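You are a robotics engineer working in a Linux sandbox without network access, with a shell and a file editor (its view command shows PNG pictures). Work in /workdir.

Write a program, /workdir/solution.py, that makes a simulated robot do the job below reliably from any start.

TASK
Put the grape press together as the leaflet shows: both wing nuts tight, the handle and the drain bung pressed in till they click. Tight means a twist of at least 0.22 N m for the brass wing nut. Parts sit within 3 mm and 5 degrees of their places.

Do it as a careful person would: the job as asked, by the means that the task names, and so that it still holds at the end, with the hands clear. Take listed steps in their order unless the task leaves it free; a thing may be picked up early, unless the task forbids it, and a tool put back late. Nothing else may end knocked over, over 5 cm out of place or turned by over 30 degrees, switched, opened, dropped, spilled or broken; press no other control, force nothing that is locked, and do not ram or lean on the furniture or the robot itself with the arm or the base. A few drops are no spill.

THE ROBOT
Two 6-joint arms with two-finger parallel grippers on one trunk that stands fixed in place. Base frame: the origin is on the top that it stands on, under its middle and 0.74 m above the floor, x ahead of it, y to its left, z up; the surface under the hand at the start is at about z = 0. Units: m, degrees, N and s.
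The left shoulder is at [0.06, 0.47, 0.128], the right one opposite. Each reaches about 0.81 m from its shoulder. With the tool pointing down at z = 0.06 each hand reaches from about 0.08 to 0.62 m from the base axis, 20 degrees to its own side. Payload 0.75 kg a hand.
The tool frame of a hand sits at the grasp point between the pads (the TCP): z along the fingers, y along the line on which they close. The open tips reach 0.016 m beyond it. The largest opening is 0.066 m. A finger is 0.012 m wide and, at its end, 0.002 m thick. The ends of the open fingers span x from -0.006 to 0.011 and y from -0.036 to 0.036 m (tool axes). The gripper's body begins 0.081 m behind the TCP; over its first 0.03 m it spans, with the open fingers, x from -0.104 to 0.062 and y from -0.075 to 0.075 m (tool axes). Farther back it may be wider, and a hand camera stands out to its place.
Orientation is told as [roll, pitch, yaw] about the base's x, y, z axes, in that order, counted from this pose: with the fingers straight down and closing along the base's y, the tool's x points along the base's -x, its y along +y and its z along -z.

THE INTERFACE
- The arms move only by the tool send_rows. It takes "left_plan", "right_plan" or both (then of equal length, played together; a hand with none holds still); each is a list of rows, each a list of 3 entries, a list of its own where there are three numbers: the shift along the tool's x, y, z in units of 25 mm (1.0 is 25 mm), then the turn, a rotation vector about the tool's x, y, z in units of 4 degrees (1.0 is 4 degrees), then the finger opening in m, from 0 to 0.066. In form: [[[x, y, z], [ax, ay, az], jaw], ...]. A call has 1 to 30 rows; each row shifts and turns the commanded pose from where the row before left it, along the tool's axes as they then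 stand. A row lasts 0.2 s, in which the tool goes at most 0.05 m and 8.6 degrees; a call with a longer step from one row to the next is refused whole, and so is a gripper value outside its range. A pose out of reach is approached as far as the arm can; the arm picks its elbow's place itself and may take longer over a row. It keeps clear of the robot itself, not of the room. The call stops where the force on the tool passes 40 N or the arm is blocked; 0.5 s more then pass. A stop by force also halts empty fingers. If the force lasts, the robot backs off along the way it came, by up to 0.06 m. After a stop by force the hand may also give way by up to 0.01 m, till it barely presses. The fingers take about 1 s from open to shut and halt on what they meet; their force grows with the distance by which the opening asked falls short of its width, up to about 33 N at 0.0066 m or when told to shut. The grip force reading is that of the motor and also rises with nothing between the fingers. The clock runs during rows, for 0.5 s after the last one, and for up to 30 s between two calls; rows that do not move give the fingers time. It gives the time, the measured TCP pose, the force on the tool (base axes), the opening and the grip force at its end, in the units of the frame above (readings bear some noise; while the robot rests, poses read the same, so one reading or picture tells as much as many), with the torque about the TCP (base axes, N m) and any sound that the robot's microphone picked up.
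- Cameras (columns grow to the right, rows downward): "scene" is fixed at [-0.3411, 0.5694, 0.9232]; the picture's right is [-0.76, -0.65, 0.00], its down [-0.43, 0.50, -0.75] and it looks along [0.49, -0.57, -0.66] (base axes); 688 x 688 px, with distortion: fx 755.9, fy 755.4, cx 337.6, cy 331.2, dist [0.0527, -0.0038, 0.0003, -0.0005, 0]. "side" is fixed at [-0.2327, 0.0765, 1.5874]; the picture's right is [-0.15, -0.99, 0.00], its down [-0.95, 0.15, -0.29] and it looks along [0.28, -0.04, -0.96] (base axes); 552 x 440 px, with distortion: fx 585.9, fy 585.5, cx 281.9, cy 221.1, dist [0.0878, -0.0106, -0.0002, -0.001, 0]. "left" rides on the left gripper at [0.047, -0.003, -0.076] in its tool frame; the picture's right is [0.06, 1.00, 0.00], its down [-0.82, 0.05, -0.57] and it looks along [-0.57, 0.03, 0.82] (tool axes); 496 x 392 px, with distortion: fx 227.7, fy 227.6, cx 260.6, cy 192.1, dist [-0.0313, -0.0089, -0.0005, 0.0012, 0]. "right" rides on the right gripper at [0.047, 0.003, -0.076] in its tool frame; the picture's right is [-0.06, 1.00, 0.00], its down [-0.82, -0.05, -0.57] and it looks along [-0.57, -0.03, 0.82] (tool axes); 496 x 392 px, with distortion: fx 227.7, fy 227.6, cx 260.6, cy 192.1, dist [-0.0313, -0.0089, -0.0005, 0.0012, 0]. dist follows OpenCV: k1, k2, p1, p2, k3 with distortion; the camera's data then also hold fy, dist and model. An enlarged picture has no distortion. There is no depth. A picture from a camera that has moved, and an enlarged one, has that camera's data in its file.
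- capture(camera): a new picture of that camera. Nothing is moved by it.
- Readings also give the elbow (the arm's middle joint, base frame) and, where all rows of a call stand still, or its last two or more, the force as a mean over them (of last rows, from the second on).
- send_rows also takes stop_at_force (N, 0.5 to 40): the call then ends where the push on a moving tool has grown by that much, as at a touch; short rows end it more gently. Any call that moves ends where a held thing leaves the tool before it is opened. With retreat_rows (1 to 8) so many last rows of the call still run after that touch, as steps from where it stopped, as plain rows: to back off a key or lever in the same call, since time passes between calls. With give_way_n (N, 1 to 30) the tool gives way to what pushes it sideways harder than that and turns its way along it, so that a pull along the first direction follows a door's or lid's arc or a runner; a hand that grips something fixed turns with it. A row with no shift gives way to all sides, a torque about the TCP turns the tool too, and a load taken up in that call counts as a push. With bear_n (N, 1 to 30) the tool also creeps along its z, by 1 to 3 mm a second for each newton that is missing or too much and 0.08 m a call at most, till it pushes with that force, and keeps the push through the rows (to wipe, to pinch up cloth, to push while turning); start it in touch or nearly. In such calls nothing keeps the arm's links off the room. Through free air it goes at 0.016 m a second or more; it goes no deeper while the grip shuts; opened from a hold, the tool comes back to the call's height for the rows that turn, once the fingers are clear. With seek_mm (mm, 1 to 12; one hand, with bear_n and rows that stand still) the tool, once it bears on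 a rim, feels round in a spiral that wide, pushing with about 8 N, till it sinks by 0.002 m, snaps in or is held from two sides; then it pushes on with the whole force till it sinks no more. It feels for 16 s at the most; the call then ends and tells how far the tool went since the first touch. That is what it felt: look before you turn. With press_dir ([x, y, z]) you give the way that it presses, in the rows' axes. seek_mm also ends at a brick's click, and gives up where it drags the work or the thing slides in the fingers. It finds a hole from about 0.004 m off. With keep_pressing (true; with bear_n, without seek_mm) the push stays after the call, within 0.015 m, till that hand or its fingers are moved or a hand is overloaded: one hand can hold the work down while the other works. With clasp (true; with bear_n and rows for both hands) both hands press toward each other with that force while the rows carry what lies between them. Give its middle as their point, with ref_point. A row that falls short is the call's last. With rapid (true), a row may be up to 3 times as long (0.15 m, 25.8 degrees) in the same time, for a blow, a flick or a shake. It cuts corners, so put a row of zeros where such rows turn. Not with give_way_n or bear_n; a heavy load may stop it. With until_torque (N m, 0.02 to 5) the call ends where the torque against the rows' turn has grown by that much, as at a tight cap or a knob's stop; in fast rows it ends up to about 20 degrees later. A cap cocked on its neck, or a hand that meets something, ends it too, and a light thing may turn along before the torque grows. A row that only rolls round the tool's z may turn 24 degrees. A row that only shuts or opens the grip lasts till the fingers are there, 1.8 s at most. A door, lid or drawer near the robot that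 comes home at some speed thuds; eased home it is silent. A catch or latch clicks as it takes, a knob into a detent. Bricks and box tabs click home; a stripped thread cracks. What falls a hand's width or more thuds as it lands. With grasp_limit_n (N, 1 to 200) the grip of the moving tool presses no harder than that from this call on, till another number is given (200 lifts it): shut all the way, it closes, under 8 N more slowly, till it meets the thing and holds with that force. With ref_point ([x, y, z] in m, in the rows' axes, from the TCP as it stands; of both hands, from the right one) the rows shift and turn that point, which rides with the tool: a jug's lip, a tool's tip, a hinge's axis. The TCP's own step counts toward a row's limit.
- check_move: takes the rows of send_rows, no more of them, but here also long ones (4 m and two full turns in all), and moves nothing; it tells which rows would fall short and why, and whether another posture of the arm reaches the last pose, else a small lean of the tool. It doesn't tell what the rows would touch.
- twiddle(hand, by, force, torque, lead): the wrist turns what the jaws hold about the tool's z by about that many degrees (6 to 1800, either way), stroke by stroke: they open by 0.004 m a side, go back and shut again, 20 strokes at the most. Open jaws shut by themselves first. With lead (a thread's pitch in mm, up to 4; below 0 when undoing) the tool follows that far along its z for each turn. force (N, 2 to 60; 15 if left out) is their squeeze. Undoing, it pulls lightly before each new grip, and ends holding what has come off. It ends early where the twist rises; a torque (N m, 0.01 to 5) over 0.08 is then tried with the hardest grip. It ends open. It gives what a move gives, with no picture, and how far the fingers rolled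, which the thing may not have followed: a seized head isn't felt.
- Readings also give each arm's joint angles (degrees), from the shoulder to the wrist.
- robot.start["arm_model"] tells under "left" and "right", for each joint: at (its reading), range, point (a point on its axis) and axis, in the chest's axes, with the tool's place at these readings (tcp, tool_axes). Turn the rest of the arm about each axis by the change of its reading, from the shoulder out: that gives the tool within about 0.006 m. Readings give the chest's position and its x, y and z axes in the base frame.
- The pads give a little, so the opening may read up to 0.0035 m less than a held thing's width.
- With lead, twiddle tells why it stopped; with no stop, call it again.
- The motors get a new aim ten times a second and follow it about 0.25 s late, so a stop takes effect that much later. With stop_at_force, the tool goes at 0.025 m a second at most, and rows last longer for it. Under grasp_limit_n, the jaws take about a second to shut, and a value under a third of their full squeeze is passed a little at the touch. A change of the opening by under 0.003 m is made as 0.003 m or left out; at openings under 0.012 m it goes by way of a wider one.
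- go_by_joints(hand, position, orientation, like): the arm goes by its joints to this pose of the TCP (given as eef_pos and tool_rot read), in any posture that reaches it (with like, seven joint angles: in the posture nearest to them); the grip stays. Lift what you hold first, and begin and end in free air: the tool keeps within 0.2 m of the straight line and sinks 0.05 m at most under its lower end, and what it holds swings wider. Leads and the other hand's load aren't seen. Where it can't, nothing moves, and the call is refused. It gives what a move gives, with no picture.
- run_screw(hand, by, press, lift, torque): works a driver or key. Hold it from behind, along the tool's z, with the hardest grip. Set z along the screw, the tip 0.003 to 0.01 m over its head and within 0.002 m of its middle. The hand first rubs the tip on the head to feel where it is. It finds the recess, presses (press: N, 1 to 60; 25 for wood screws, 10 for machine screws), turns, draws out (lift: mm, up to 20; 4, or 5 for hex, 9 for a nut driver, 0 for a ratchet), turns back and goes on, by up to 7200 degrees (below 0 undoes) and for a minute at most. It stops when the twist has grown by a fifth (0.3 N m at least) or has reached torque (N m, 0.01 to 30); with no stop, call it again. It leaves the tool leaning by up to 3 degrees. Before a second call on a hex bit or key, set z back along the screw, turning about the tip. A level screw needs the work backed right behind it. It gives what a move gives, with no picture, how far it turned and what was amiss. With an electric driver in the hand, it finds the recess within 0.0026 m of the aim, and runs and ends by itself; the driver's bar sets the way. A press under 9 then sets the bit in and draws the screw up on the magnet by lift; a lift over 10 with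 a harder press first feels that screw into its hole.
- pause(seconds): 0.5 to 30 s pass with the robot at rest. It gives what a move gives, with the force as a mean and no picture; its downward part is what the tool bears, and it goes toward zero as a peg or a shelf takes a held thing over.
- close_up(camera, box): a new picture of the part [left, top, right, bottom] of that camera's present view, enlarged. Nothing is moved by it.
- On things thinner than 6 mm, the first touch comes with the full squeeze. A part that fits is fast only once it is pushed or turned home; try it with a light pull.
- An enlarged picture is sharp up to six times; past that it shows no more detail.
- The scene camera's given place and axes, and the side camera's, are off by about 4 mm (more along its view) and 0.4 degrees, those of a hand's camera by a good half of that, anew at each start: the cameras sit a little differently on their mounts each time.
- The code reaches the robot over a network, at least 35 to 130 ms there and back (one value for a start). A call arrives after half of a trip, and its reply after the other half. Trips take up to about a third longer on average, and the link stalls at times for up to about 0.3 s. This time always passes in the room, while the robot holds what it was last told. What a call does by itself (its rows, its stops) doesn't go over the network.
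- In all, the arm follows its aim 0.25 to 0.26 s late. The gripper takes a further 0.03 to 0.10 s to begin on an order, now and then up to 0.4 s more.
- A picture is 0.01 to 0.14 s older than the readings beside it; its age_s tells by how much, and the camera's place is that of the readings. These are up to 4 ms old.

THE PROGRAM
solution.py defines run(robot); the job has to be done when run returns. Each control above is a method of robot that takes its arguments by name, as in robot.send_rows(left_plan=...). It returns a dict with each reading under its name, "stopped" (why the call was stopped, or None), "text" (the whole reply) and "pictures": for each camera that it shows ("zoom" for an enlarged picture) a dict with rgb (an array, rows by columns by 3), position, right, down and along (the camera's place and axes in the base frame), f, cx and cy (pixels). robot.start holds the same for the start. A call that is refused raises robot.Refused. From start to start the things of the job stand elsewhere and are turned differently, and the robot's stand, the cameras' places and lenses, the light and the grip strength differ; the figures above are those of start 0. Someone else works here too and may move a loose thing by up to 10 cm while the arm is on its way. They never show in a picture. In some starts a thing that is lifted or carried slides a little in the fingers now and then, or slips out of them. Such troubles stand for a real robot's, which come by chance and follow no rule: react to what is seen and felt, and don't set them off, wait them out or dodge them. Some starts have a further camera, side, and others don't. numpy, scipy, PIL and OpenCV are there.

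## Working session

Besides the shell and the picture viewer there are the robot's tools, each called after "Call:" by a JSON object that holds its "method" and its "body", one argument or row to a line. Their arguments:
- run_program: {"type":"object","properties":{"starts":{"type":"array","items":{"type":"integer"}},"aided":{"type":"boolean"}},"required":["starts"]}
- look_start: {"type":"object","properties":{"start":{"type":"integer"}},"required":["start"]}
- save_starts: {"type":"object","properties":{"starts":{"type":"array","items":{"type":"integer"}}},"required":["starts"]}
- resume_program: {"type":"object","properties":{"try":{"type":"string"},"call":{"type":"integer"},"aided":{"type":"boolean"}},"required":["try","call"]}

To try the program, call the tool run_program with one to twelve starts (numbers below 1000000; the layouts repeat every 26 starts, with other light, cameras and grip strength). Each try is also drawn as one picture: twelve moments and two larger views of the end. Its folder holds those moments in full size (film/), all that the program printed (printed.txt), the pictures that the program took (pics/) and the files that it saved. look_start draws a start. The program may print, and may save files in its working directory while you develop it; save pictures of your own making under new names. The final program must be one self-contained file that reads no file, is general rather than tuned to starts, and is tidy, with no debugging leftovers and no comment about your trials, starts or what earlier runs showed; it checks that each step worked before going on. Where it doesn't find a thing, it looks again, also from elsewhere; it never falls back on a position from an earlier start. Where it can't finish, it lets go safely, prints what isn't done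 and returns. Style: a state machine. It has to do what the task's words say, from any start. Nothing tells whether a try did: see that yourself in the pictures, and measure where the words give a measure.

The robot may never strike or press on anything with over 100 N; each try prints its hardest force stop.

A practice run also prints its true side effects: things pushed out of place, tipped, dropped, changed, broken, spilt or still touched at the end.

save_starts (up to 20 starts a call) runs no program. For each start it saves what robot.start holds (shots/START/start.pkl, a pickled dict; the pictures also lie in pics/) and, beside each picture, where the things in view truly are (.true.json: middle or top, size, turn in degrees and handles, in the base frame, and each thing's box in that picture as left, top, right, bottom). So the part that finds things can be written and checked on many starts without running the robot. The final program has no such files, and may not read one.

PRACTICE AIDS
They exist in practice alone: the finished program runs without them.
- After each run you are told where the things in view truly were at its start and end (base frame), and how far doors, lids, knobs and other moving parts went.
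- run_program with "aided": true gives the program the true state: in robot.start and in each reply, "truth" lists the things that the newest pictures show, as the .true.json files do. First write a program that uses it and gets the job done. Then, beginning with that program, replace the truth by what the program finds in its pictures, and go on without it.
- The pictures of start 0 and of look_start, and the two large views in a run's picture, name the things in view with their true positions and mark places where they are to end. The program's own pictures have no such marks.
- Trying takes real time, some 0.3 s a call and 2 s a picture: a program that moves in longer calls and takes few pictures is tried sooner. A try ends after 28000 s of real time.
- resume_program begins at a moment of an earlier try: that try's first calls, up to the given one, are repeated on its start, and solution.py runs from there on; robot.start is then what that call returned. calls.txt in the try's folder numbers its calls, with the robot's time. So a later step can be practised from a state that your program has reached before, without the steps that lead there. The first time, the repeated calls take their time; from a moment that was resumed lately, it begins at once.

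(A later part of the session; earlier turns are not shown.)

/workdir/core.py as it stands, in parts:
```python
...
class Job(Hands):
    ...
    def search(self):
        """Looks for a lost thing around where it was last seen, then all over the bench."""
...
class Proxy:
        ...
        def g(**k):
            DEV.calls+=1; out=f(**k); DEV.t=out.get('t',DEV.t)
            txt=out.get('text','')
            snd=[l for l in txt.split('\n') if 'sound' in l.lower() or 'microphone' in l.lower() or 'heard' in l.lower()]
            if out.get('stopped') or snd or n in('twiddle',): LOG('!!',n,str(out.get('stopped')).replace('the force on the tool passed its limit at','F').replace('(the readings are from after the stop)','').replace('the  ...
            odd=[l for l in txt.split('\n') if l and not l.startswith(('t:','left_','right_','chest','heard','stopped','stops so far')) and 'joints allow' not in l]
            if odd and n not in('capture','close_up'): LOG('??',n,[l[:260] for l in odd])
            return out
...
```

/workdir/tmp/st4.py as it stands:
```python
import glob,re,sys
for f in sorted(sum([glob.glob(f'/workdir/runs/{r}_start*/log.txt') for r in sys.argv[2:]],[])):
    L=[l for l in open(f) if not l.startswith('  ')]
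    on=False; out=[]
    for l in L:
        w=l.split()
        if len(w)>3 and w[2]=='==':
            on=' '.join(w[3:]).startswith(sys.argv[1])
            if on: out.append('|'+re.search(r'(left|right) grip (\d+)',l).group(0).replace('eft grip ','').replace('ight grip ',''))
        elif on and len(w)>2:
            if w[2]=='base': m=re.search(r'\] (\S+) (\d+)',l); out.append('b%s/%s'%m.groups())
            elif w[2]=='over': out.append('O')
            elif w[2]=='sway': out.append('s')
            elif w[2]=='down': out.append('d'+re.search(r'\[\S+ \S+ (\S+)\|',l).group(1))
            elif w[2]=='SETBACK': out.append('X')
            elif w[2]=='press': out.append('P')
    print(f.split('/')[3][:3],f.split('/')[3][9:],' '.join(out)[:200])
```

View /workdir/tmp/a.png

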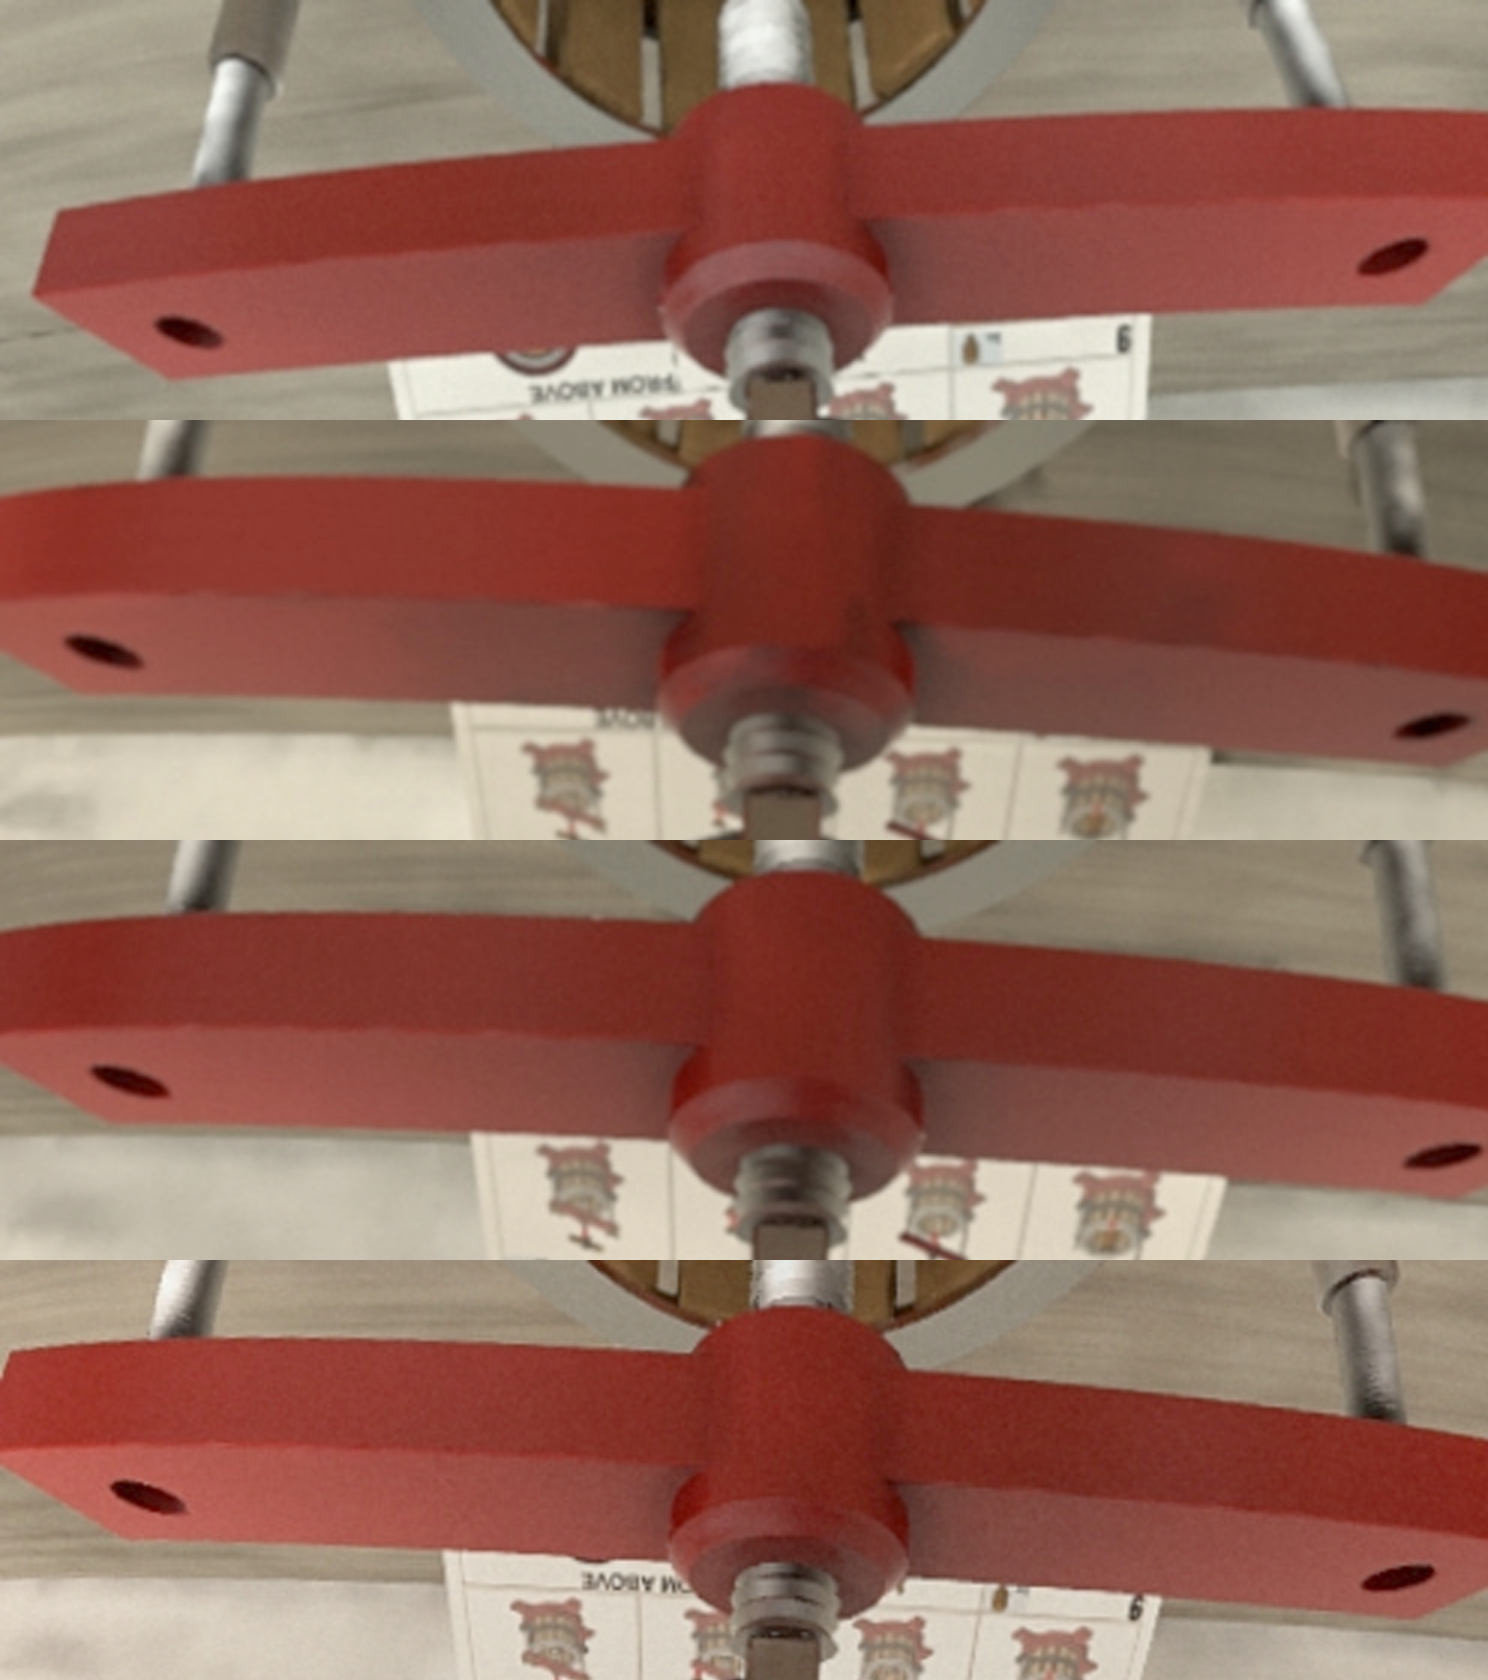

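```bash
cd /workdir && cat > tmp/st5.py <<'E'
import glob,re,sys
for f in sorted(sum([glob.glob(f'/workdir/runs/{r}_start*/log.txt') for r in sys.argv[1:]],[])):
    L=[l for l in open(f) if not l.startswith('  ')]
    on=False; d={}
    for l in L:
        w=l.split()
        if len(w)>3 and w[2]=='==':
            on=w[3]=='beam'
            if on: g=w[4][0]+w[6]
        elif on and len(w)>2:
            m=re.search(r'\[(.*?)\]',l)
            if w[2]=='base': d={'b':m.group(1),'sh':re.search(r'\] (\S+)',l).group(1)}
            elif w[2] in('gate','sway','more'): d[w[2][0]]=m.group(1)
            elif w[2]=='down' and int(g[1:])>9:
                print(f.split('/')[3][9:],g,d['sh'],'B',d['b'],' G',d.get('g'),' S',d.get('s','-').split('|')[0],' D',m.group(1))
E
./py tmp/st5.py 049 052 053 054; sed -n '/def sway_to/,/^    def [a-z]/p;/def settle/,/^    def [a-z]/p' src/e_arm.py
```

```text
105 l12 0.27 B -0.0 0.0 0.1|0.1 0.0 -0.0  G 1.3 1.0 -5.1|0.7 -0.2 -0.1  S -  D 0.4 0.7 -1.1|0.3 0.1 -0.1
106 r11 0.36 B 0.3 -1.0 0.5|0.1 0.1 -0.0  G 2.0 1.8 0.2|0.3 -0.6 0.3  S -1.2 -1.4 -9.8  D 1.9 -0.2 -0.3|0.1 -0.5 -0.1
111 r11 0.34 B -0.5 -0.8 0.1|-0.0 -0.0 -0.0  G -0.0 2.3 -0.5|0.5 -0.3 0.6  S -2.4 0.2 -9.4  D 1.3 2.3 1.9|0.7 -0.4 0.4
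114 r10 0.39 B 0.1 -0.4 0.3|0.1 0.0 -0.0  G 1.0 -1.3 -4.9|-0.1 -0.1 -0.2  S -  D 2.3 -0.7 -0.6|-0.1 -0.5 -0.1
115 r12 0.30 B 0.3 -0.1 -0.1|0.1 0.0 -0.0  G 0.9 0.8 -3.2|0.2 -0.2 0.0  S 0.3 -0.0 -9.7  D 2.4 0.3 -1.5|0.2 -0.1 0.0
118 l12 0.17 B -0.3 -0.1 0.2|0.0 -0.0 -0.0  G 1.2 0.1 -3.3|-0.2 -0.3 0.1  S -  D 0.9 1.0 -0.9|0.1 -0.3 0.1
120 l10 0.46 B -0.1 0.5 0.1|-0.0 0.0 0.1  G 0.0 1.0 -5.6|0.3 -0.1 0.1  S -  D 1.1 -0.1 -0.6|0.2 -0.7 -0.1
145 r11 0.32 B 0.4 0.3 0.0|-0.0 0.0 0.1  G 0.8 -0.2 -1.3|0.0 -0.2 -0.1  S 0.6 0.1 -7.9  D 2.4 0.1 -1.4|0.5 -0.4 -0.2
147 l12 0.31 B -0.4 -1.8 1.0|0.0 -0.0 -0.1  G 0.6 -0.5 -2.7|-0.2 -0.2 0.0  S -1.7 1.1 -13.2  D 0.6 -1.4 -1.2|-0.4 -0.4 0.2
148 l12 0.26 B 0.2 -0.7 0.0|0.0 0.0 -0.1  G 1.6 -0.6 -2.5|-0.4 -0.5 0.2  S -1.1 0.4 -11.2  D 3.0 0.1 -1.3|0.0 -0.6 0.0
152 l10 0.44 B -0.4 -0.2 0.2|0.0 -0.0 0.1  G 0.3 -0.3 -4.5|-0.1 0.0 0.1  S -  D 2.5 -0.6 -1.9|0.1 -0.6 -0.1
155 l12 0.23 B 0.2 -0.2 -0.3|-0.0 0.0 0.0  G 1.3 -0.3 -2.4|0.1 -0.5 0.2  S -1.8 0.2 -11.8  D 0.8 -0.1 -1.7|0.1 -0.1 -0.1
154 r11 0.33 B -0.6 0.4 -0.6|-0.0 -0.1 0.1  G 0.9 -1.7 -2.1|-0.2 -0.2 0.0  S -1.7 -0.5 -9.0  D 1.5 -0.1 0.3|0.6 -0.6 -0.3
157 l12 0.27 B -0.3 -0.2 -0.2|-0.0 -0.0 0.0  G -0.3 1.0 -5.6|0.3 -0.2 -0.1  S -  D 0.7 0.1 -0.9|-0.2 -0.6 -0.2
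158 r10 0.34 B 0.4 -0.5 0.1|0.0 0.1 -0.0  G 1.4 -0.0 -2.5|0.1 -0.3 -0.1  S -0.2 -1.6 -9.6  D 2.6 -0.4 -2.9|-0.2 -0.2 -0.2
168 r10 0.34 B 0.2 -0.2 -0.7|0.0 0.0 -0.0  G 1.6 -0.7 -3.2|-0.2 -0.2 -0.0  S -  D 2.5 -0.4 -2.6|-0.2 -0.3 -0.1
169 r11 0.37 B -0.1 0.8 0.4|0.0 -0.0 0.0  G 1.0 0.3 -3.5|0.0 0.0 -0.1  S -  D 2.2 1.8 -0.8|0.1 -0.4 0.0
173 l12 0.33 B -0.7 -0.7 0.0|0.0 -0.1 -0.0  G 0.6 0.8 -10.4|0.5 -0.2 0.4  S -  D 2.6 -0.2 -0.9|-0.2 -1.0 0.3
174 l12 0.27 B 0.3 -0.6 -0.1|0.0 0.0 -0.0  G 0.7 -0.3 -3.1|-0.2 -0.2 0.1  S -  D 2.1 -0.8 -1.1|-0.3 -0.4 0.0
181 l12 0.25 B 0.1 -1.0 1.0|0.0 0.0 -0.0  G 0.0 -0.1 -2.6|-0.1 0.0 0.0  S -1.5 0.4 -8.4  D 1.4 -0.3 -0.8|-0.3 -0.5 -0.3
183 l12 0.25 B -0.2 -1.1 0.6|-0.0 -0.0 -0.0  G 0.8 0.2 -3.1|-0.1 -0.3 0.2  S -  D 1.9 -0.9 -1.4|-0.1 -0.7 0.1
186 l12 0.25 B 0.6 -0.7 0.8|0.1 0.1 -0.1  G 1.0 -0.8 -0.8|-0.2 -0.4 -0.2  S 1.1 0.8 -5.9  D 3.7 1.4 -0.8|0.2 -0.5 0.1
189 r11 0.30 B -0.4 -0.4 0.1|-0.1 -0.0 0.1  G -0.2 0.2 -2.8|0.2 -0.1 -0.2  S -  D 2.6 1.7 2.1|1.1 -0.8 -0.4
189 r11 0.36 B 0.2 -1.0 -0.2|0.0 0.1 -0.0  G -0.1 0.1 -5.9|0.2 0.0 -0.4  S -  D 5.3 1.2 18.3|2.1 -2.0 -0.2
189 r12 0.27 B -0.4 -0.5 0.1|0.0 -0.0 -0.0  G 0.6 0.2 -4.8|0.0 -0.1 -0.1  S -  D 6.7 1.5 18.4|2.1 -2.3 -0.2
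189 r10 0.35 B -0.4 -1.0 -1.0|-0.1 0.1 0.0  G -1.1 1.4 -1.5|0.4 -0.3 0.3  S -2.1 -0.4 -8.5  D 0.7 1.6 0.6|0.5 -0.5 -0.0
192 r10 0.41 B 0.1 -0.3 0.6|0.0 0.1 -0.0  G 0.7 0.2 -4.4|0.1 -0.1 -0.1  S -  D 0.8 0.0 -1.1|0.2 -0.3 0.0
193 r12 0.35 B -0.5 0.1 0.2|-0.0 -0.0 0.0  G 1.2 0.2 -3.8|0.3 -0.4 -0.1  S -0.5 0.9 -10.9  D 1.4 0.7 -1.5|0.4 -0.3 0.1
196 l12 0.26 B 0.3 1.2 -0.1|-0.1 0.0 0.1  G -0.1 1.2 -5.9|0.3 0.0 -0.0  S -  D 1.3 1.0 -0.4|0.2 -0.7 -0.1
    def sway_to(self, T, point, sway, twist=0.0, turning=0.13, rows=28, period=7):
        """A short move to T, during which a point in the tool's axes swings by `sway` and twists to and fro.

        The direction of the swing turns, so that the point crosses its middle from all sides.
        """
        J = self.jacobian(self.q, place(self.tool, point))[[0, 1, 2, 5]] * np.array([1, 1, 0.5, 0.1])[:, None]
        share = J.T * np.array([1, 0.002, 0.5, 1, 1, 1])[:, None]
        phase = np.arange(rows + 1) * 2 * math.pi / period
        size = np.interp(np.linspace(0, 1, rows + 1), [0, 0.1, 0.85, 1], [0, 0.7, 1.2, 0])
        way = np.sin(phase) * np.exp(1j * (turning * phase + np.random.uniform(0, 6.3)))
        wanted = size * np.array([sway * way.real, sway * way.imag, 0 * phase, 0.1 * twist * np.sin(0.62 * phase)])
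        swaying = share @ np.linalg.solve(J @ share + 1e-4 * np.eye(4), wanted)
        self.track(self.solve(T, self.q) + swaying.T, learn=False, sinking=True, relax=False)

    def track(self, marks, learn=True, relax=True, sinking=False, **options):
    def settle(self, T, points=((0, 0, 0),), tolerance=0.5 * MM, tries=3, height=0.4):
        """Small moves until points, given in the tool's axes, lie where the pose T puts them; height counts less."""
        for attempt in range(tries + 1):
            miss = np.linalg.norm((place(self.tool, points) - place(T, points)) * (1, 1, height), axis=1).max()
            trail = (trail if attempt else []) + [f6(offset(T, self.tool))]  #D
            if attempt == tries and miss > 2 * MM: LOG('unsettled', *trail, self.bias / DEG, self.more_play / DEG)  #D
            if miss < tolerance or attempt == tries:
                return miss
            self.follow([self.q, self.solve(T, self.q)], 0.3)

    def roll(self, angle, step, **options):
```

```bash
cd /workdir && for r in 054_start186 049_start118 053_start160; do ./lg $r 130 | sed -n '/== beam/,/seated\|SETBACK/p' | grep -v "unsettled\|share" | head -42 | cut -d' ' -f1,3-; echo; done
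```

```text
499 == beam left grip 12 4.26 [ 0.39  0.49 -0.  ] [ 0.3  -0.    0.12]
503 refit beam [-0.6 3.8 -0.9|0.4 -0.1 -0.1] 0.59 578
505 at [0.3 0.9 -0.1|0.0 -0.1 0.3] q [ -16.51   21.69  101.21   34.02   95.51 -142.78]
507 shut [-0.7 0.2 -0.0|-0.1 0.3 -0.0] 9.70 30.10
511 hold beam [-1.4 -0.7 1.4|0.8 0.6 0.1] 0.62 668 w 9.70
513 base [0.7 -0.4 0.1|0.0 0.1 -0.0] 0.31 46
516 over [2.6 -2.8 32.4|0.1 -0.6 -0.5]
517 gate [3.9 -3.5 3.2|-0.3 -1.4 -0.4]
518 hold beam [5.3 -0.9 0.6|0.4 2.0 -0.2] 0.62 641 w 9.70
519 sway [2.1 -3.2 -2.1|-0.2 -0.6 -0.0]
520 hold beam [-0.2 -0.6 -0.9|0.2 0.6 -0.5] 0.62 641 w 9.70
521 sway [2.5 -2.3 -2.3|-0.0 -0.7 -0.0]
522 hold beam [0.5 -0.7 -2.8|0.1 1.7 -0.7] 0.63 637 w 9.70
523 sway [3.2 -2.2 -1.7|-0.1 -0.7 0.1]
524 hold beam [0.4 -0.1 -2.3|-0.3 1.5 -0.5] 0.63 636 w 9.90
527 hold beam [-0.2 1.7 0.3|-0.4 -0.5 1.2] 0.64 640 w 9.70
529 base [-0.4 0.9 0.0|-0.1 -0.0 0.1] 0.38 20
532 over [0.5 0.5 31.8|0.2 -0.0 -0.0]
533 gate [0.8 -0.6 -0.9|-0.4 -0.3 0.3]
534 hold beam [-0.0 0.7 0.3|-0.6 -0.2 -0.0] 0.64 640 w 9.70
535 more [1.3 -0.5 -0.9|-0.6 -0.4 0.1]
536 sway [0.9 -1.3 -1.5|-0.2 -0.3 0.4]
537 hold beam [-0.4 0.2 -0.5|0.2 0.1 0.4] 0.62 643 w 9.70
538 more [0.3 -0.9 -0.8|-0.5 -0.3 0.0]
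539 sway [1.0 -0.4 -1.2|-0.0 -0.4 0.1]
540 hold beam [0.2 -0.0 -1.2|-0.1 0.8 -0.1] 0.61 640 w 9.70
541 more [1.3 -0.2 -0.7|-0.5 -0.4 -0.2]
542 sway [0.5 0.2 -1.4|0.1 -0.3 0.3]
543 hold beam [-0.8 -0.1 0.9|0.4 -0.7 -0.0] 0.61 644 w 9.70
544 more [1.7 -0.4 -1.1|-0.2 -0.7 -0.2]
547 hold beam [0.1 0.3 -0.6|-0.5 0.0 0.2] 0.65 642 w 9.70
549 base [0.6 -0.7 0.8|0.1 0.1 -0.1] 0.25 35
552 over [1.4 0.5 34.0|-0.0 -0.1 0.2]
553 gate [1.0 -0.8 -0.8|-0.2 -0.4 -0.2]
554 hold beam [-0.0 -0.2 0.6|0.2 -0.0 0.2] 0.61 646 w 9.70
555 more [1.5 -0.9 -1.1|-0.3 -0.5 -0.3]
556 sway [0.5 -0.8 -1.5|-0.2 -0.3 0.2]
557 hold beam [-0.4 0.3 -0.3|-0.2 0.0 -0.1] 0.61 643 w 9.70
558 more [-0.1 -0.1 -0.9|-0.6 -0.3 -0.4]
559 sway [0.5 -0.6 -1.4|-0.0 -0.3 0.1]
560 hold beam [-0.5 -0.2 -0.1|0.3 -0.2 0.1] 0.60 650 w 9.70
561 more [2.1 -1.0 -1.0|-0.3 -1.1 -0.2]

489 == beam left grip 12 3.68 [0.49 0.36 0.  ] [0.29 0.   0.12]
493 refit beam [-1.1 3.1 -2.2|0.0 0.1 0.2] 0.68 565
495 at [-0.3 1.5 -0.8|0.2 0.3 -0.0] q [ -34.53   16.81  109.43   59.64   60.84 -113.94]
499 shut [-0.0 0.3 0.9|0.1 -0.1 0.2] 9.60 32.90
502 hold beam [-0.4 0.4 -0.3|0.1 0.6 0.5] 0.67 670 w 9.60
504 base [0.7 0.5 0.1|-0.0 0.1 0.0] 0.25 55
507 over [-1.0 -2.0 29.8|0.2 -0.1 -0.2]
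508 gate [0.4 -3.3 0.0|-0.2 -0.7 -0.3]
509 hold beam [0.9 0.3 -1.3|-0.2 1.1 0.1] 0.67 666 w 9.60
510 sway [1.8 -2.4 -1.1|0.3 -0.9 -0.5]
511 hold beam [1.1 -0.5 -3.7|-0.0 2.4 -0.4] 0.67 660 w 9.60
512 sway [0.9 -1.9 -0.8|0.4 -0.6 -0.3]
513 hold beam [0.4 -0.8 -1.1|0.7 1.6 -0.2] 0.68 657 w 9.60
514 sway [1.0 -1.4 -0.8|0.3 -0.7 -0.1]
515 hold beam [0.2 -0.5 -1.4|0.2 0.8 -0.4] 0.68 650 w 9.60
518 hold beam [0.0 0.4 0.1|-0.7 -0.0 -0.0] 0.70 648 w 9.60
520 base [-0.3 -0.1 0.2|0.0 -0.0 -0.0] 0.17 50
523 over [0.3 -1.1 34.6|-0.1 -0.0 -0.1]
524 gate [1.2 0.1 -3.3|-0.2 -0.3 0.1]
525 hold beam [-0.2 0.0 0.4|0.1 -0.3 0.1] 0.69 650 w 9.60
526 down [0.9 1.0 -0.9|0.1 -0.3 0.1]
530 refit beam [0.7 1.7 -1.6|-0.0 0.3 0.4] 0.67 537
530 seated [0.7 1.7 -1.6|-0.0 0.3 0.4] high -1.46 False

487 == beam left grip 12 4.60 [ 0.39  0.49 -0.  ] [ 0.3  -0.    0.12]
491 refit beam [-1.6 4.9 -1.5|0.9 -0.8 -0.8] 0.67 570
493 at [0.1 0.4 2.7|0.1 -0.4 0.1] q [ -17.15   20.32  103.02   34.86   94.54 -143.46]
495 shut [0.5 0.4 0.5|0.0 -0.2 -0.1] 9.70 33.10
498 hold beam [2.2 -0.3 -3.0|0.0 1.0 -0.3] 0.66 668 w 9.70
500 base [0.3 0.4 0.2|-0.0 0.0 0.0] 0.20 52
503 over [-1.6 -0.9 29.2|0.2 -0.1 -0.1]
504 gate [-1.9 -2.1 -2.4|-0.2 -0.1 0.1]
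505 hold beam [0.0 -0.7 -0.0|0.6 0.2 -0.1] 0.65 665 w 9.70
506 sway [-0.9 -3.7 -2.6|-0.2 -0.4 -0.0]
507 hold beam [0.4 -0.6 -0.6|0.0 0.5 -0.4] 0.65 664 w 9.70
508 sway [-0.7 -2.4 -2.8|-0.0 -0.7 0.3]
509 hold beam [0.2 -0.2 -1.7|0.1 0.5 -0.3] 0.65 664 w 9.70
510 sway [0.4 -4.2 -2.2|-0.3 -0.6 0.1]
511 hold beam [0.7 0.1 -1.4|0.0 1.0 0.0] 0.65 662 w 9.70
514 hold beam [-0.1 0.7 0.8|-0.3 -0.1 0.4] 0.66 665 w 9.70
516 base [0.7 0.1 0.8|0.0 0.1 -0.0] 0.22 60
519 over [0.4 1.0 30.9|0.4 -0.1 -0.1]
520 gate [0.7 0.8 -2.2|-0.1 -0.5 0.1]
521 hold beam [0.0 -0.7 0.2|0.6 -0.0 -0.1] 0.65 666 w 9.70
522 sway [-1.1 -0.3 -8.5|1.3 0.1 -0.4]
523 hold beam [-2.5 2.8 4.2|-2.2 -3.3 0.8] 0.65 671 w 9.90
524 sway [-2.5 -1.1 -11.3|1.6 0.3 -0.5]
525 hold beam [-4.2 4.6 5.0|-3.6 -5.4 1.1] 0.64 664 w 10.30
526 sway [-2.0 -1.8 -11.7|1.2 0.4 -0.6]
527 hold beam [-2.6 5.7 2.5|-4.6 -4.0 1.1] 0.64 634 w 10.60
529 !! send_rows stopped in row 21 (left hand): the held thing left the tool; cmd=meas [] [64.9, 87.3] 
530 SETBACK insert beam stopped in row 21 (left hand): the held thing left the tool; ['travel', 'follow', 'track']
```

```bash
cd /workdir && for r in 054_start186 049_start118 053_start160; do ./lg $r 330 | sed -n '/== beam/,/seated\|SETBACK/p' | grep "unsettled" | cut -d' ' -f1,3-; echo; done; sed -n '/^class Arm/,/def sway_to/p' src/e_arm.py | sed -n '/def gravity\|def sag\|def hold_torque\|def follow\|def shed/,$p' | head -150; sed -n '/    def track/,/def settle/p' src/e_arm.py
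```

```text
516 unsettled [1.0 -1.8 -1.1|0.8 0.1 -0.3] [1.1 -2.9 0.2|0.1 -0.6 -0.3] [0.6 -2.7 0.1|0.3 -0.8 -0.4] [1.6 -2.9 0.1|0.1 -0.6 -0.5] [-0.06 -0.04 -0.15 -0.14 -0.21  0.34] [-0.12  0.   -0.04  0.03 -0.04 -0.15]

507 unsettled [-0.1 -1.5 3.9|0.0 0.1 0.0] [-0.4 -1.7 -0.5|-0.0 -0.1 -0.0] [-1.0 -1.8 -2.4|0.3 -0.0 -0.2] [-1.3 -2.3 -2.5|0.2 -0.1 -0.2] [ 0.09 -0.03 -0.26 -0.22 -0.17  0.2 ] [-0.13  0.1  -0.15 -0.08  0.05 -0.11]

503 unsettled [-0.8 -2.2 5.4|-0.1 -0.2 -0.1] [-0.7 -1.9 0.2|-0.0 -0.1 -0.0] [-1.3 -2.0 -1.6|0.2 -0.1 -0.3] [-1.7 -1.3 -3.0|0.2 -0.1 -0.1] [ 0.01  0.23 -0.4   0.02 -0.16  0.01] [-0.13 -0.19  0.09 -0.1  -0.06 -0.16]

    def shed_drift(self):
        """A large bias tells that the commanded pose has drifted, so that is set anew."""
        if np.abs(self.bias).max() > 0.55 * DEG:
            self.bias, self.adrift = 0.3 * self.bias, True

    def paced(self, path, speed):
        """The path cut into one joint vector per row, easing in and out."""
        path = np.array(path)
        poses = [self.forward(q) for q in path]
        cost = [max(norm(d[:3]) / 0.036, norm(d[3:]) / (7.4 * DEG), np.abs(b - a).max() / (10 * DEG))
                for a, b, d in zip(path, path[1:], map(offset, poses, poses[1:]))]
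        speed = np.broadcast_to(speed, len(path))
        at = np.r_[0, np.cumsum(cost / np.minimum(speed[1:], speed[:-1]))]
        count = math.ceil(at[-1] + 0.9) if at[-1] > 0.5 else 1
        steps = np.ones(count)
        steps[[0, -1]] = 0.5
        marks = np.r_[0, np.cumsum(steps)] / steps.sum() * at[-1]
        return np.stack([np.interp(marks, at, column) for column in path.T], 1)

    def stretched(self, bend):
        return bend < least_bend(self.mass) - self.daring

    def stepped(self, marks):
        """Where the arm is stretched, lets shoulder and elbow take turns, so that their friction does not add up."""
        out = [marks[0]]
        for first in range(0, len(marks) - 1, 3):
            stretch = marks[first:first + 4]
            a, b = stretch[0], stretch[-1]
            if not self.stretched(min(a[2], b[2])) or (b[1] - a[1]) * (b[2] - a[2]) >= 0:
                out += list(stretch[1:])
                continue
            middle, corner = (a + b) / 2, (a + b) / 2
            corner[1:3] = np.minimum(a, b)[1:3]
            corner = self.solve(shifted(self.forward(middle), self.chain(corner)[1][3] - self.chain(middle)[1][3]), corner)
            out += [a + s * (corner - a) for s in (0, 0.25, 0.75, 1, 1, 1)] + [corner + s * (b - corner) for s in (0.25, 0.75, 1, 1)]
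        return np.array(out)

    def play(self, rows, aim, **options):
        """Sends rows that end at the pose `aim`, and tells why they were stopped, if they were.

        A stop or a pose out of reach shifts the commanded pose, so that is then set anew.
        """
        self.read(self.robot.send_rows(**{self.hand + "_plan": rows}, **options))
        self.aim, stopped = aim, self.reply["stopped"]
        self.dropped |= "left the" in (stopped or "")
        if stopped or "out of reach" in self.reply["text"]:
            self.take_aim()
            return stopped or "out of reach"
        return None

    def send(self, aims, **options):
        if self.adrift:
            self.take_aim()
        marks = [self.aim]
        for aim in aims:
            before, way = marks[-1], offset(marks[-1], aim)
            count = max(1, math.ceil(max(norm(way[:3]) / 0.049, norm(way[3:]) / (8.5 * DEG))))
            marks += [nudged(before, way * (k + 1) / count) for k in range(count)]
        steps = [inverse(a) @ b for a, b in zip(marks, marks[1:])]
        rows = [[(step[:3, 3] / 0.025).tolist(), (turn_vector(step[:3, :3]) / (4 * DEG)).tolist(), self.jaw] for step in steps]
        for first in range(0, len(rows), 30):
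            stopped = self.play(rows[first:first + 30], marks[min(first + 30, len(rows))], **options)
            if stopped:
                if "force" in stopped and self.q[2] < least_bend(self.mass) + 5 * DEG:
                    self.daring = max(self.daring - 9 * DEG, -5 * DEG)
                raise Stopped(stopped)

    def follow(self, path, speed=1.0, **options):
        """Moves along the joint vectors of a path and comes to rest at its end."""
        self.track(self.stepped(self.paced(path, speed)), **options)

    def sway_to(self, T, point, sway, twist=0.0, turning=0.13, rows=28, period=7):
    def track(self, marks, learn=True, relax=True, sinking=False, **options):
        """Plays one joint vector per row."""
        marks = np.vstack([marks[:1], marks, marks[-1:]])
        steps = np.vstack([np.zeros(6), np.diff(marks, axis=0), np.zeros(6)])
        drags = np.clip((steps[:-2] + 1.01 * steps[1:-1] + steps[2:]) / (3 * ROW_TIME * CREEP), -1, 1)
        if sinking:
            drags[:, 1] = 1
        else:
            taking_turns = self.stretched(marks[1:, 2]) & (drags[:, 1] * drags[:, 2] < 0.01)
            drags[taking_turns, 1:3] = np.clip(drags[taking_turns, 1:3].sum(1, keepdims=True), -1, 1)
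        aims = [self.forward(self.command(q, drag)) for q, drag in zip(marks[1:], drags)]
        if relax:
            aims.append(self.forward(self.command(marks[-1], 0)))
        self.send(aims, **options)
        miss = marks[-1] - self.q
        if learn and np.abs(miss).max() < 4 * DEG and norm(offset(self.tool, self.forward(marks[-1]))[:3]) < 11 * MM:
            miss = np.clip(miss, -0.6 * DEG, 0.6 * DEG) * (np.abs(drags[-1]) > 0.5)
            self.bias = np.clip(self.bias + 0.35 * miss, -0.7 * DEG, 0.7 * DEG)
            self.more_play = np.clip(self.more_play + 0.35 * miss * np.sign(drags[-1]), -0.6 * PLAY, PLAY)

    def settle(self, T, points=((0, 0, 0),), tolerance=0.5 * MM, tries=3, height=0.4):
```

```bash
cd /workdir && cp -r src tmp/src_ctx15; for k in "eared" "top hoop" follower stave "left wing" "right wing" handle bung; do echo "-- $k"; ./py tmp/st4.py "$k" 052 053 054 | sed -e 's/ b[0-9.]*\/[0-9]*//g' -e 's/d-\?[0-9]\.[0-9]/d/g' | awk '{ $1=""; print}' | grep -v '^ [0-9]* \(|[lr][0-9]* O\( s\)\?\( d\)\? \?\)*$' | cut -c1-110 | head -40 | tr '\n' ';'; echo; done; grep -h " push " runs/05[234]_start*/log.txt | awk '{gsub(/[\[|]/," "); if ($7>7) print}' | head
```

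```text
-- eared
 147 |l4 O s s s O s s; 148 |l4 O P P; 150 |l4 O s s s O s s;
-- top hoop
 148 |r3 X |r4 O; 153 |r2 X |r2 O; 162 |r0 X |r0 O; 186 |r3 X |r1 O; 189 |r0 X |r0 O; 192 |r3 X P;
-- follower
 168 |r2 X |r2 O; 183 |r3 X |r3 O;
-- stave
 145 |r10 O d |l3 O d |r3 O d |r3 O d |r5 O d |l2 O O O d |l5 O O O; 147 |l8 O d |l3 O d |r3 O d |r3 O d |l1 O d |l2 O d |l3 O d |r1 O d |r4 O O; 148 |l8 O d |l3 O d |r3 O d |r3 O d |l2 O d |l2 O d |l3 O d |r1 O d |r4 O O d; 149 |l11 O O d |l5 O d |l9 O d |l3 O d |l0 O d |r5 O O O O O O b0; 150 |l3 O O O O O O O d |l5 O d |r5 O d |l3 O O d |l0 O d |r5 b0.6; 151 |l10 O d |l5 O d |l10 O d |l3 O O O d |l0 O d |l2 O d |l2 O d |l2 O; 152 |l11 O d |l3 O d |l11 O d |l3 O d |l0 O O d |r5 O O O O O d |l2 b0.62; 153 |l10 O O O O d |l3 O O d |l9 O O O d |l3 O O O O; 155 |l8 O d |l3 O d |r3 O d |r3 O d |l1 O d |l2 O d |l3 O d |r2 O O d |r4 O; 156 |r11 O d |r3 O d |r10 O d |r3 O d |r0 O d |r2 O d |r2 O d |r0 O d |r2 O d |l; 154 |r11 O d |l3 O d |r3 O d |r3 O d |r5 O d |l2 O O O O d |l5 O d |r1; 157 |l8 O d |l3 O d |r3 O d |r3 O d |l2 O d |l2 O d |l3 O d |r2 O d |r5 O d |r2 b0.65; 158 |r11 O d |r5 O O O O O O O d |r4 O d |r3 O d |r2 O d |r3 O d0.; 159 |r9 O d |r3 O d |r3 O d |r3 O d |r2 O d |r2 O d |l5 O d |r0 O d |r2 O d |l4 b; 160 |l8 O d |l3 O d |r3 O d |r3 O d |l2 O d |l2 O d |l3 O O O d |r2 O d |r4 b; 161 |r10 O d |r4 O d |r9 O d |r3 O d |r2 O d |r3 O d |r2 O d |r0 O d |r2 O d |r2 b0.6; 162 |r11 O O d |r3 O d |r9 O d |r3 O d |r2 O d |r2 O d |r2 O d |r0 O d |r2; 165 |l11 O O d |l3 O d |l10 O O O O d |l3 O O O d |l0 O d |r5 O b0; 168 |r10 O d |l5 X |l5 O d |r11 O d |r3 O O d |r2 O d |r2 O d |l5 O O d |r0 O; 169 |r10 O d |l3 O d |r3 O d |r3 O d |r4 O O d |l2 O O O O O O b0.6; 173 |l8 O O d |l3 O d |r3 O d |r3 O d |l1 O d |l2 O d |l3 O d |r2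 O d |r4 O; 174 |l8 O d |l3 O d |r3 O O O O O O O d |r3 O d |l2 O d |l2 O d0; 181 |l8 O d |l3 O d |r3 O d |r3 O O d |l1 O O d |l2 O d |l3 O d |r2 O d |r; 183 |l8 O d |l3 O d |r3 O d |r3 O d |l2 O d |l2 O d |l3 O d |r2 O d |r5 O d |r2 b0.70; 186 |l8 O O O d |l3 O d |r3 O d |r3 O d |l2 O d |l2 O d |l3 O d |r2 O d |r4; 189 |r8 O d |l3 O d |r3 O O d |r3 O d |l2 O d |l2 O d |l5 O d |r0 O d |r2 O; 190 |r11 O O d |r4 O d |r4 O d |r3 O d |r2 O d |r3 O d |l5 O d |r0 O d |r2; 192 |r10 O d |r3 O d |r3 O d |r3 O d |r2 O d |r2 O d |r2 O d |r0 O d |r2 O d |r2 b; 193 |l8 O d |l3 O d |r3 O d |r3 O d |l1 O d |l2 O d |l3 O O d |r2 O d |r4 O d-; 196 |l8 O d |l3 O d |r3 O d |r3 O O O d |l1 O O d |l2 O d |l4 O O d |r2;
-- left wing
 151 |l0 X |l1 O s; 155 |l0 X |l0 O; 159 |r3 O s O;
-- right wing
 147 |r0 X |r0 O; 148 |r0 O s O s;
-- handle
 145 |r0 O s d P; 147 |l3 O s d P; 148 |l3 O s d P; 149 |l1 O s s d P; 150 |l1 O d P; 151 |l2 X X |l1 O s d P; 152 |l2 O d P; 153 |l1 O s d P; 155 |l3 O d P; 156 |r3 O s d P; 154 |r0 O s d P; 157 |l3 O s d P; 158 |r1 O d P; 159 |r3 O s d P; 160 |l3 O d X P X P X X X X; 161 |r4 O s d P; 162 |r2 O d P; 165 |l1 O s s s d P; 168 |r1 O d P; 169 |r4 O s s s O s d P; 173 |l3 O d P; 174 |l3 O s d P; 181 |l3 O s d P; 183 |l3 O s d P; 186 |l3 O d P; 189 |r0 O d P; 190 |r1 O s d P; 192 |r4 O d P; 193 |l3 O s d P; 196 |l3 O s d P;
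-- bung
 145 |r5 O O P; 147 |r1 O O P; 148 |r1 O O O O O O O O P; 149 |r2 O O O O O O P; 150 |r2 O O O O P; 151 |l2 O O P; 152 |r0 O O O O P; 153 |r0 O O P; 155 |r0 O O O O P; 156 |r5 O O P; 154 |r0 X |r1 X |r0 O O P; 157 |r0 O O P; 158 |r0 O O P; 159 |r2 O O P; 160 |r1 O O O O P; 161 |r1 O O P; 162 |r1 O O P; 165 |r0 O O O O P; 168 |r0 O O O O P; 169 |r5 O O O O P; 173 |r1 O O P; 174 |r1 O O O O O O O O P; 181 |r0 O O O O O O P; 183 |r0 O O O O P; 186 |r1 O O O O O O P; 189 |r1 O O P; 190 |r1 O O O O O O O O O O O O P;
372 713 push 8.74  1.0 0.6 8.6 -0.5 -0.3 -0.0] w 25.80
473 840 push 9.73  -0.6 -0.4 7.5 -0.5 -0.3 -0.3] w 25.90
583 1056 push 8.66  -0.4 0.3 7.7 -0.2 0.1 0.0] w 25.80Traceback (most recent call last):
  File "/workdir/tmp/st4.py", line 14, in <module>
    elif w[2]=='down': out.append('d'+re.search(r'\[\S+ \S+ (\S+)\|',l).group(1))
                                      ^^^^^^^^^^^^^^^^^^^^^^^^^^^^^^^^^^^^^^^
AttributeError: 'NoneType' object has no attribute 'group'
Traceback (most recent call last):
  File "/workdir/tmp/st4.py", line 14, in <module>
    elif w[2]=='down': out.append('d'+re.search(r'\[\S+ \S+ (\S+)\|',l).group(1))
                                      ^^^^^^^^^^^^^^^^^^^^^^^^^^^^^^^^^^^^^^^
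AttributeError: 'NoneType' object has no attribute 'group'
Traceback (most recent call last):
  File "/workdir/tmp/st4.py", line 14, in <module>
    elif w[2]=='down': out.append('d'+re.search(r'\[\S+ \S+ (\S+)\|',l).group(1))
                                      ^^^^^^^^^^^^^^^^^^^^^^^^^^^^^^^^^^^^^^^
AttributeError: 'NoneType' object has no attribute 'group'
Traceback (most recent call last):
  File "/workdir/tmp/st4.py", line 14, in <module>
    elif w[2]=='down': out.append('d'+re.search(r'\[\S+ \S+ (\S+)\|',l).group(1))
                                      ^^^^^^^^^^^^^^^^^^^^^^^^^^^^^^^^^^^^^^^
AttributeError: 'NoneType' object has no attribute 'group'
```

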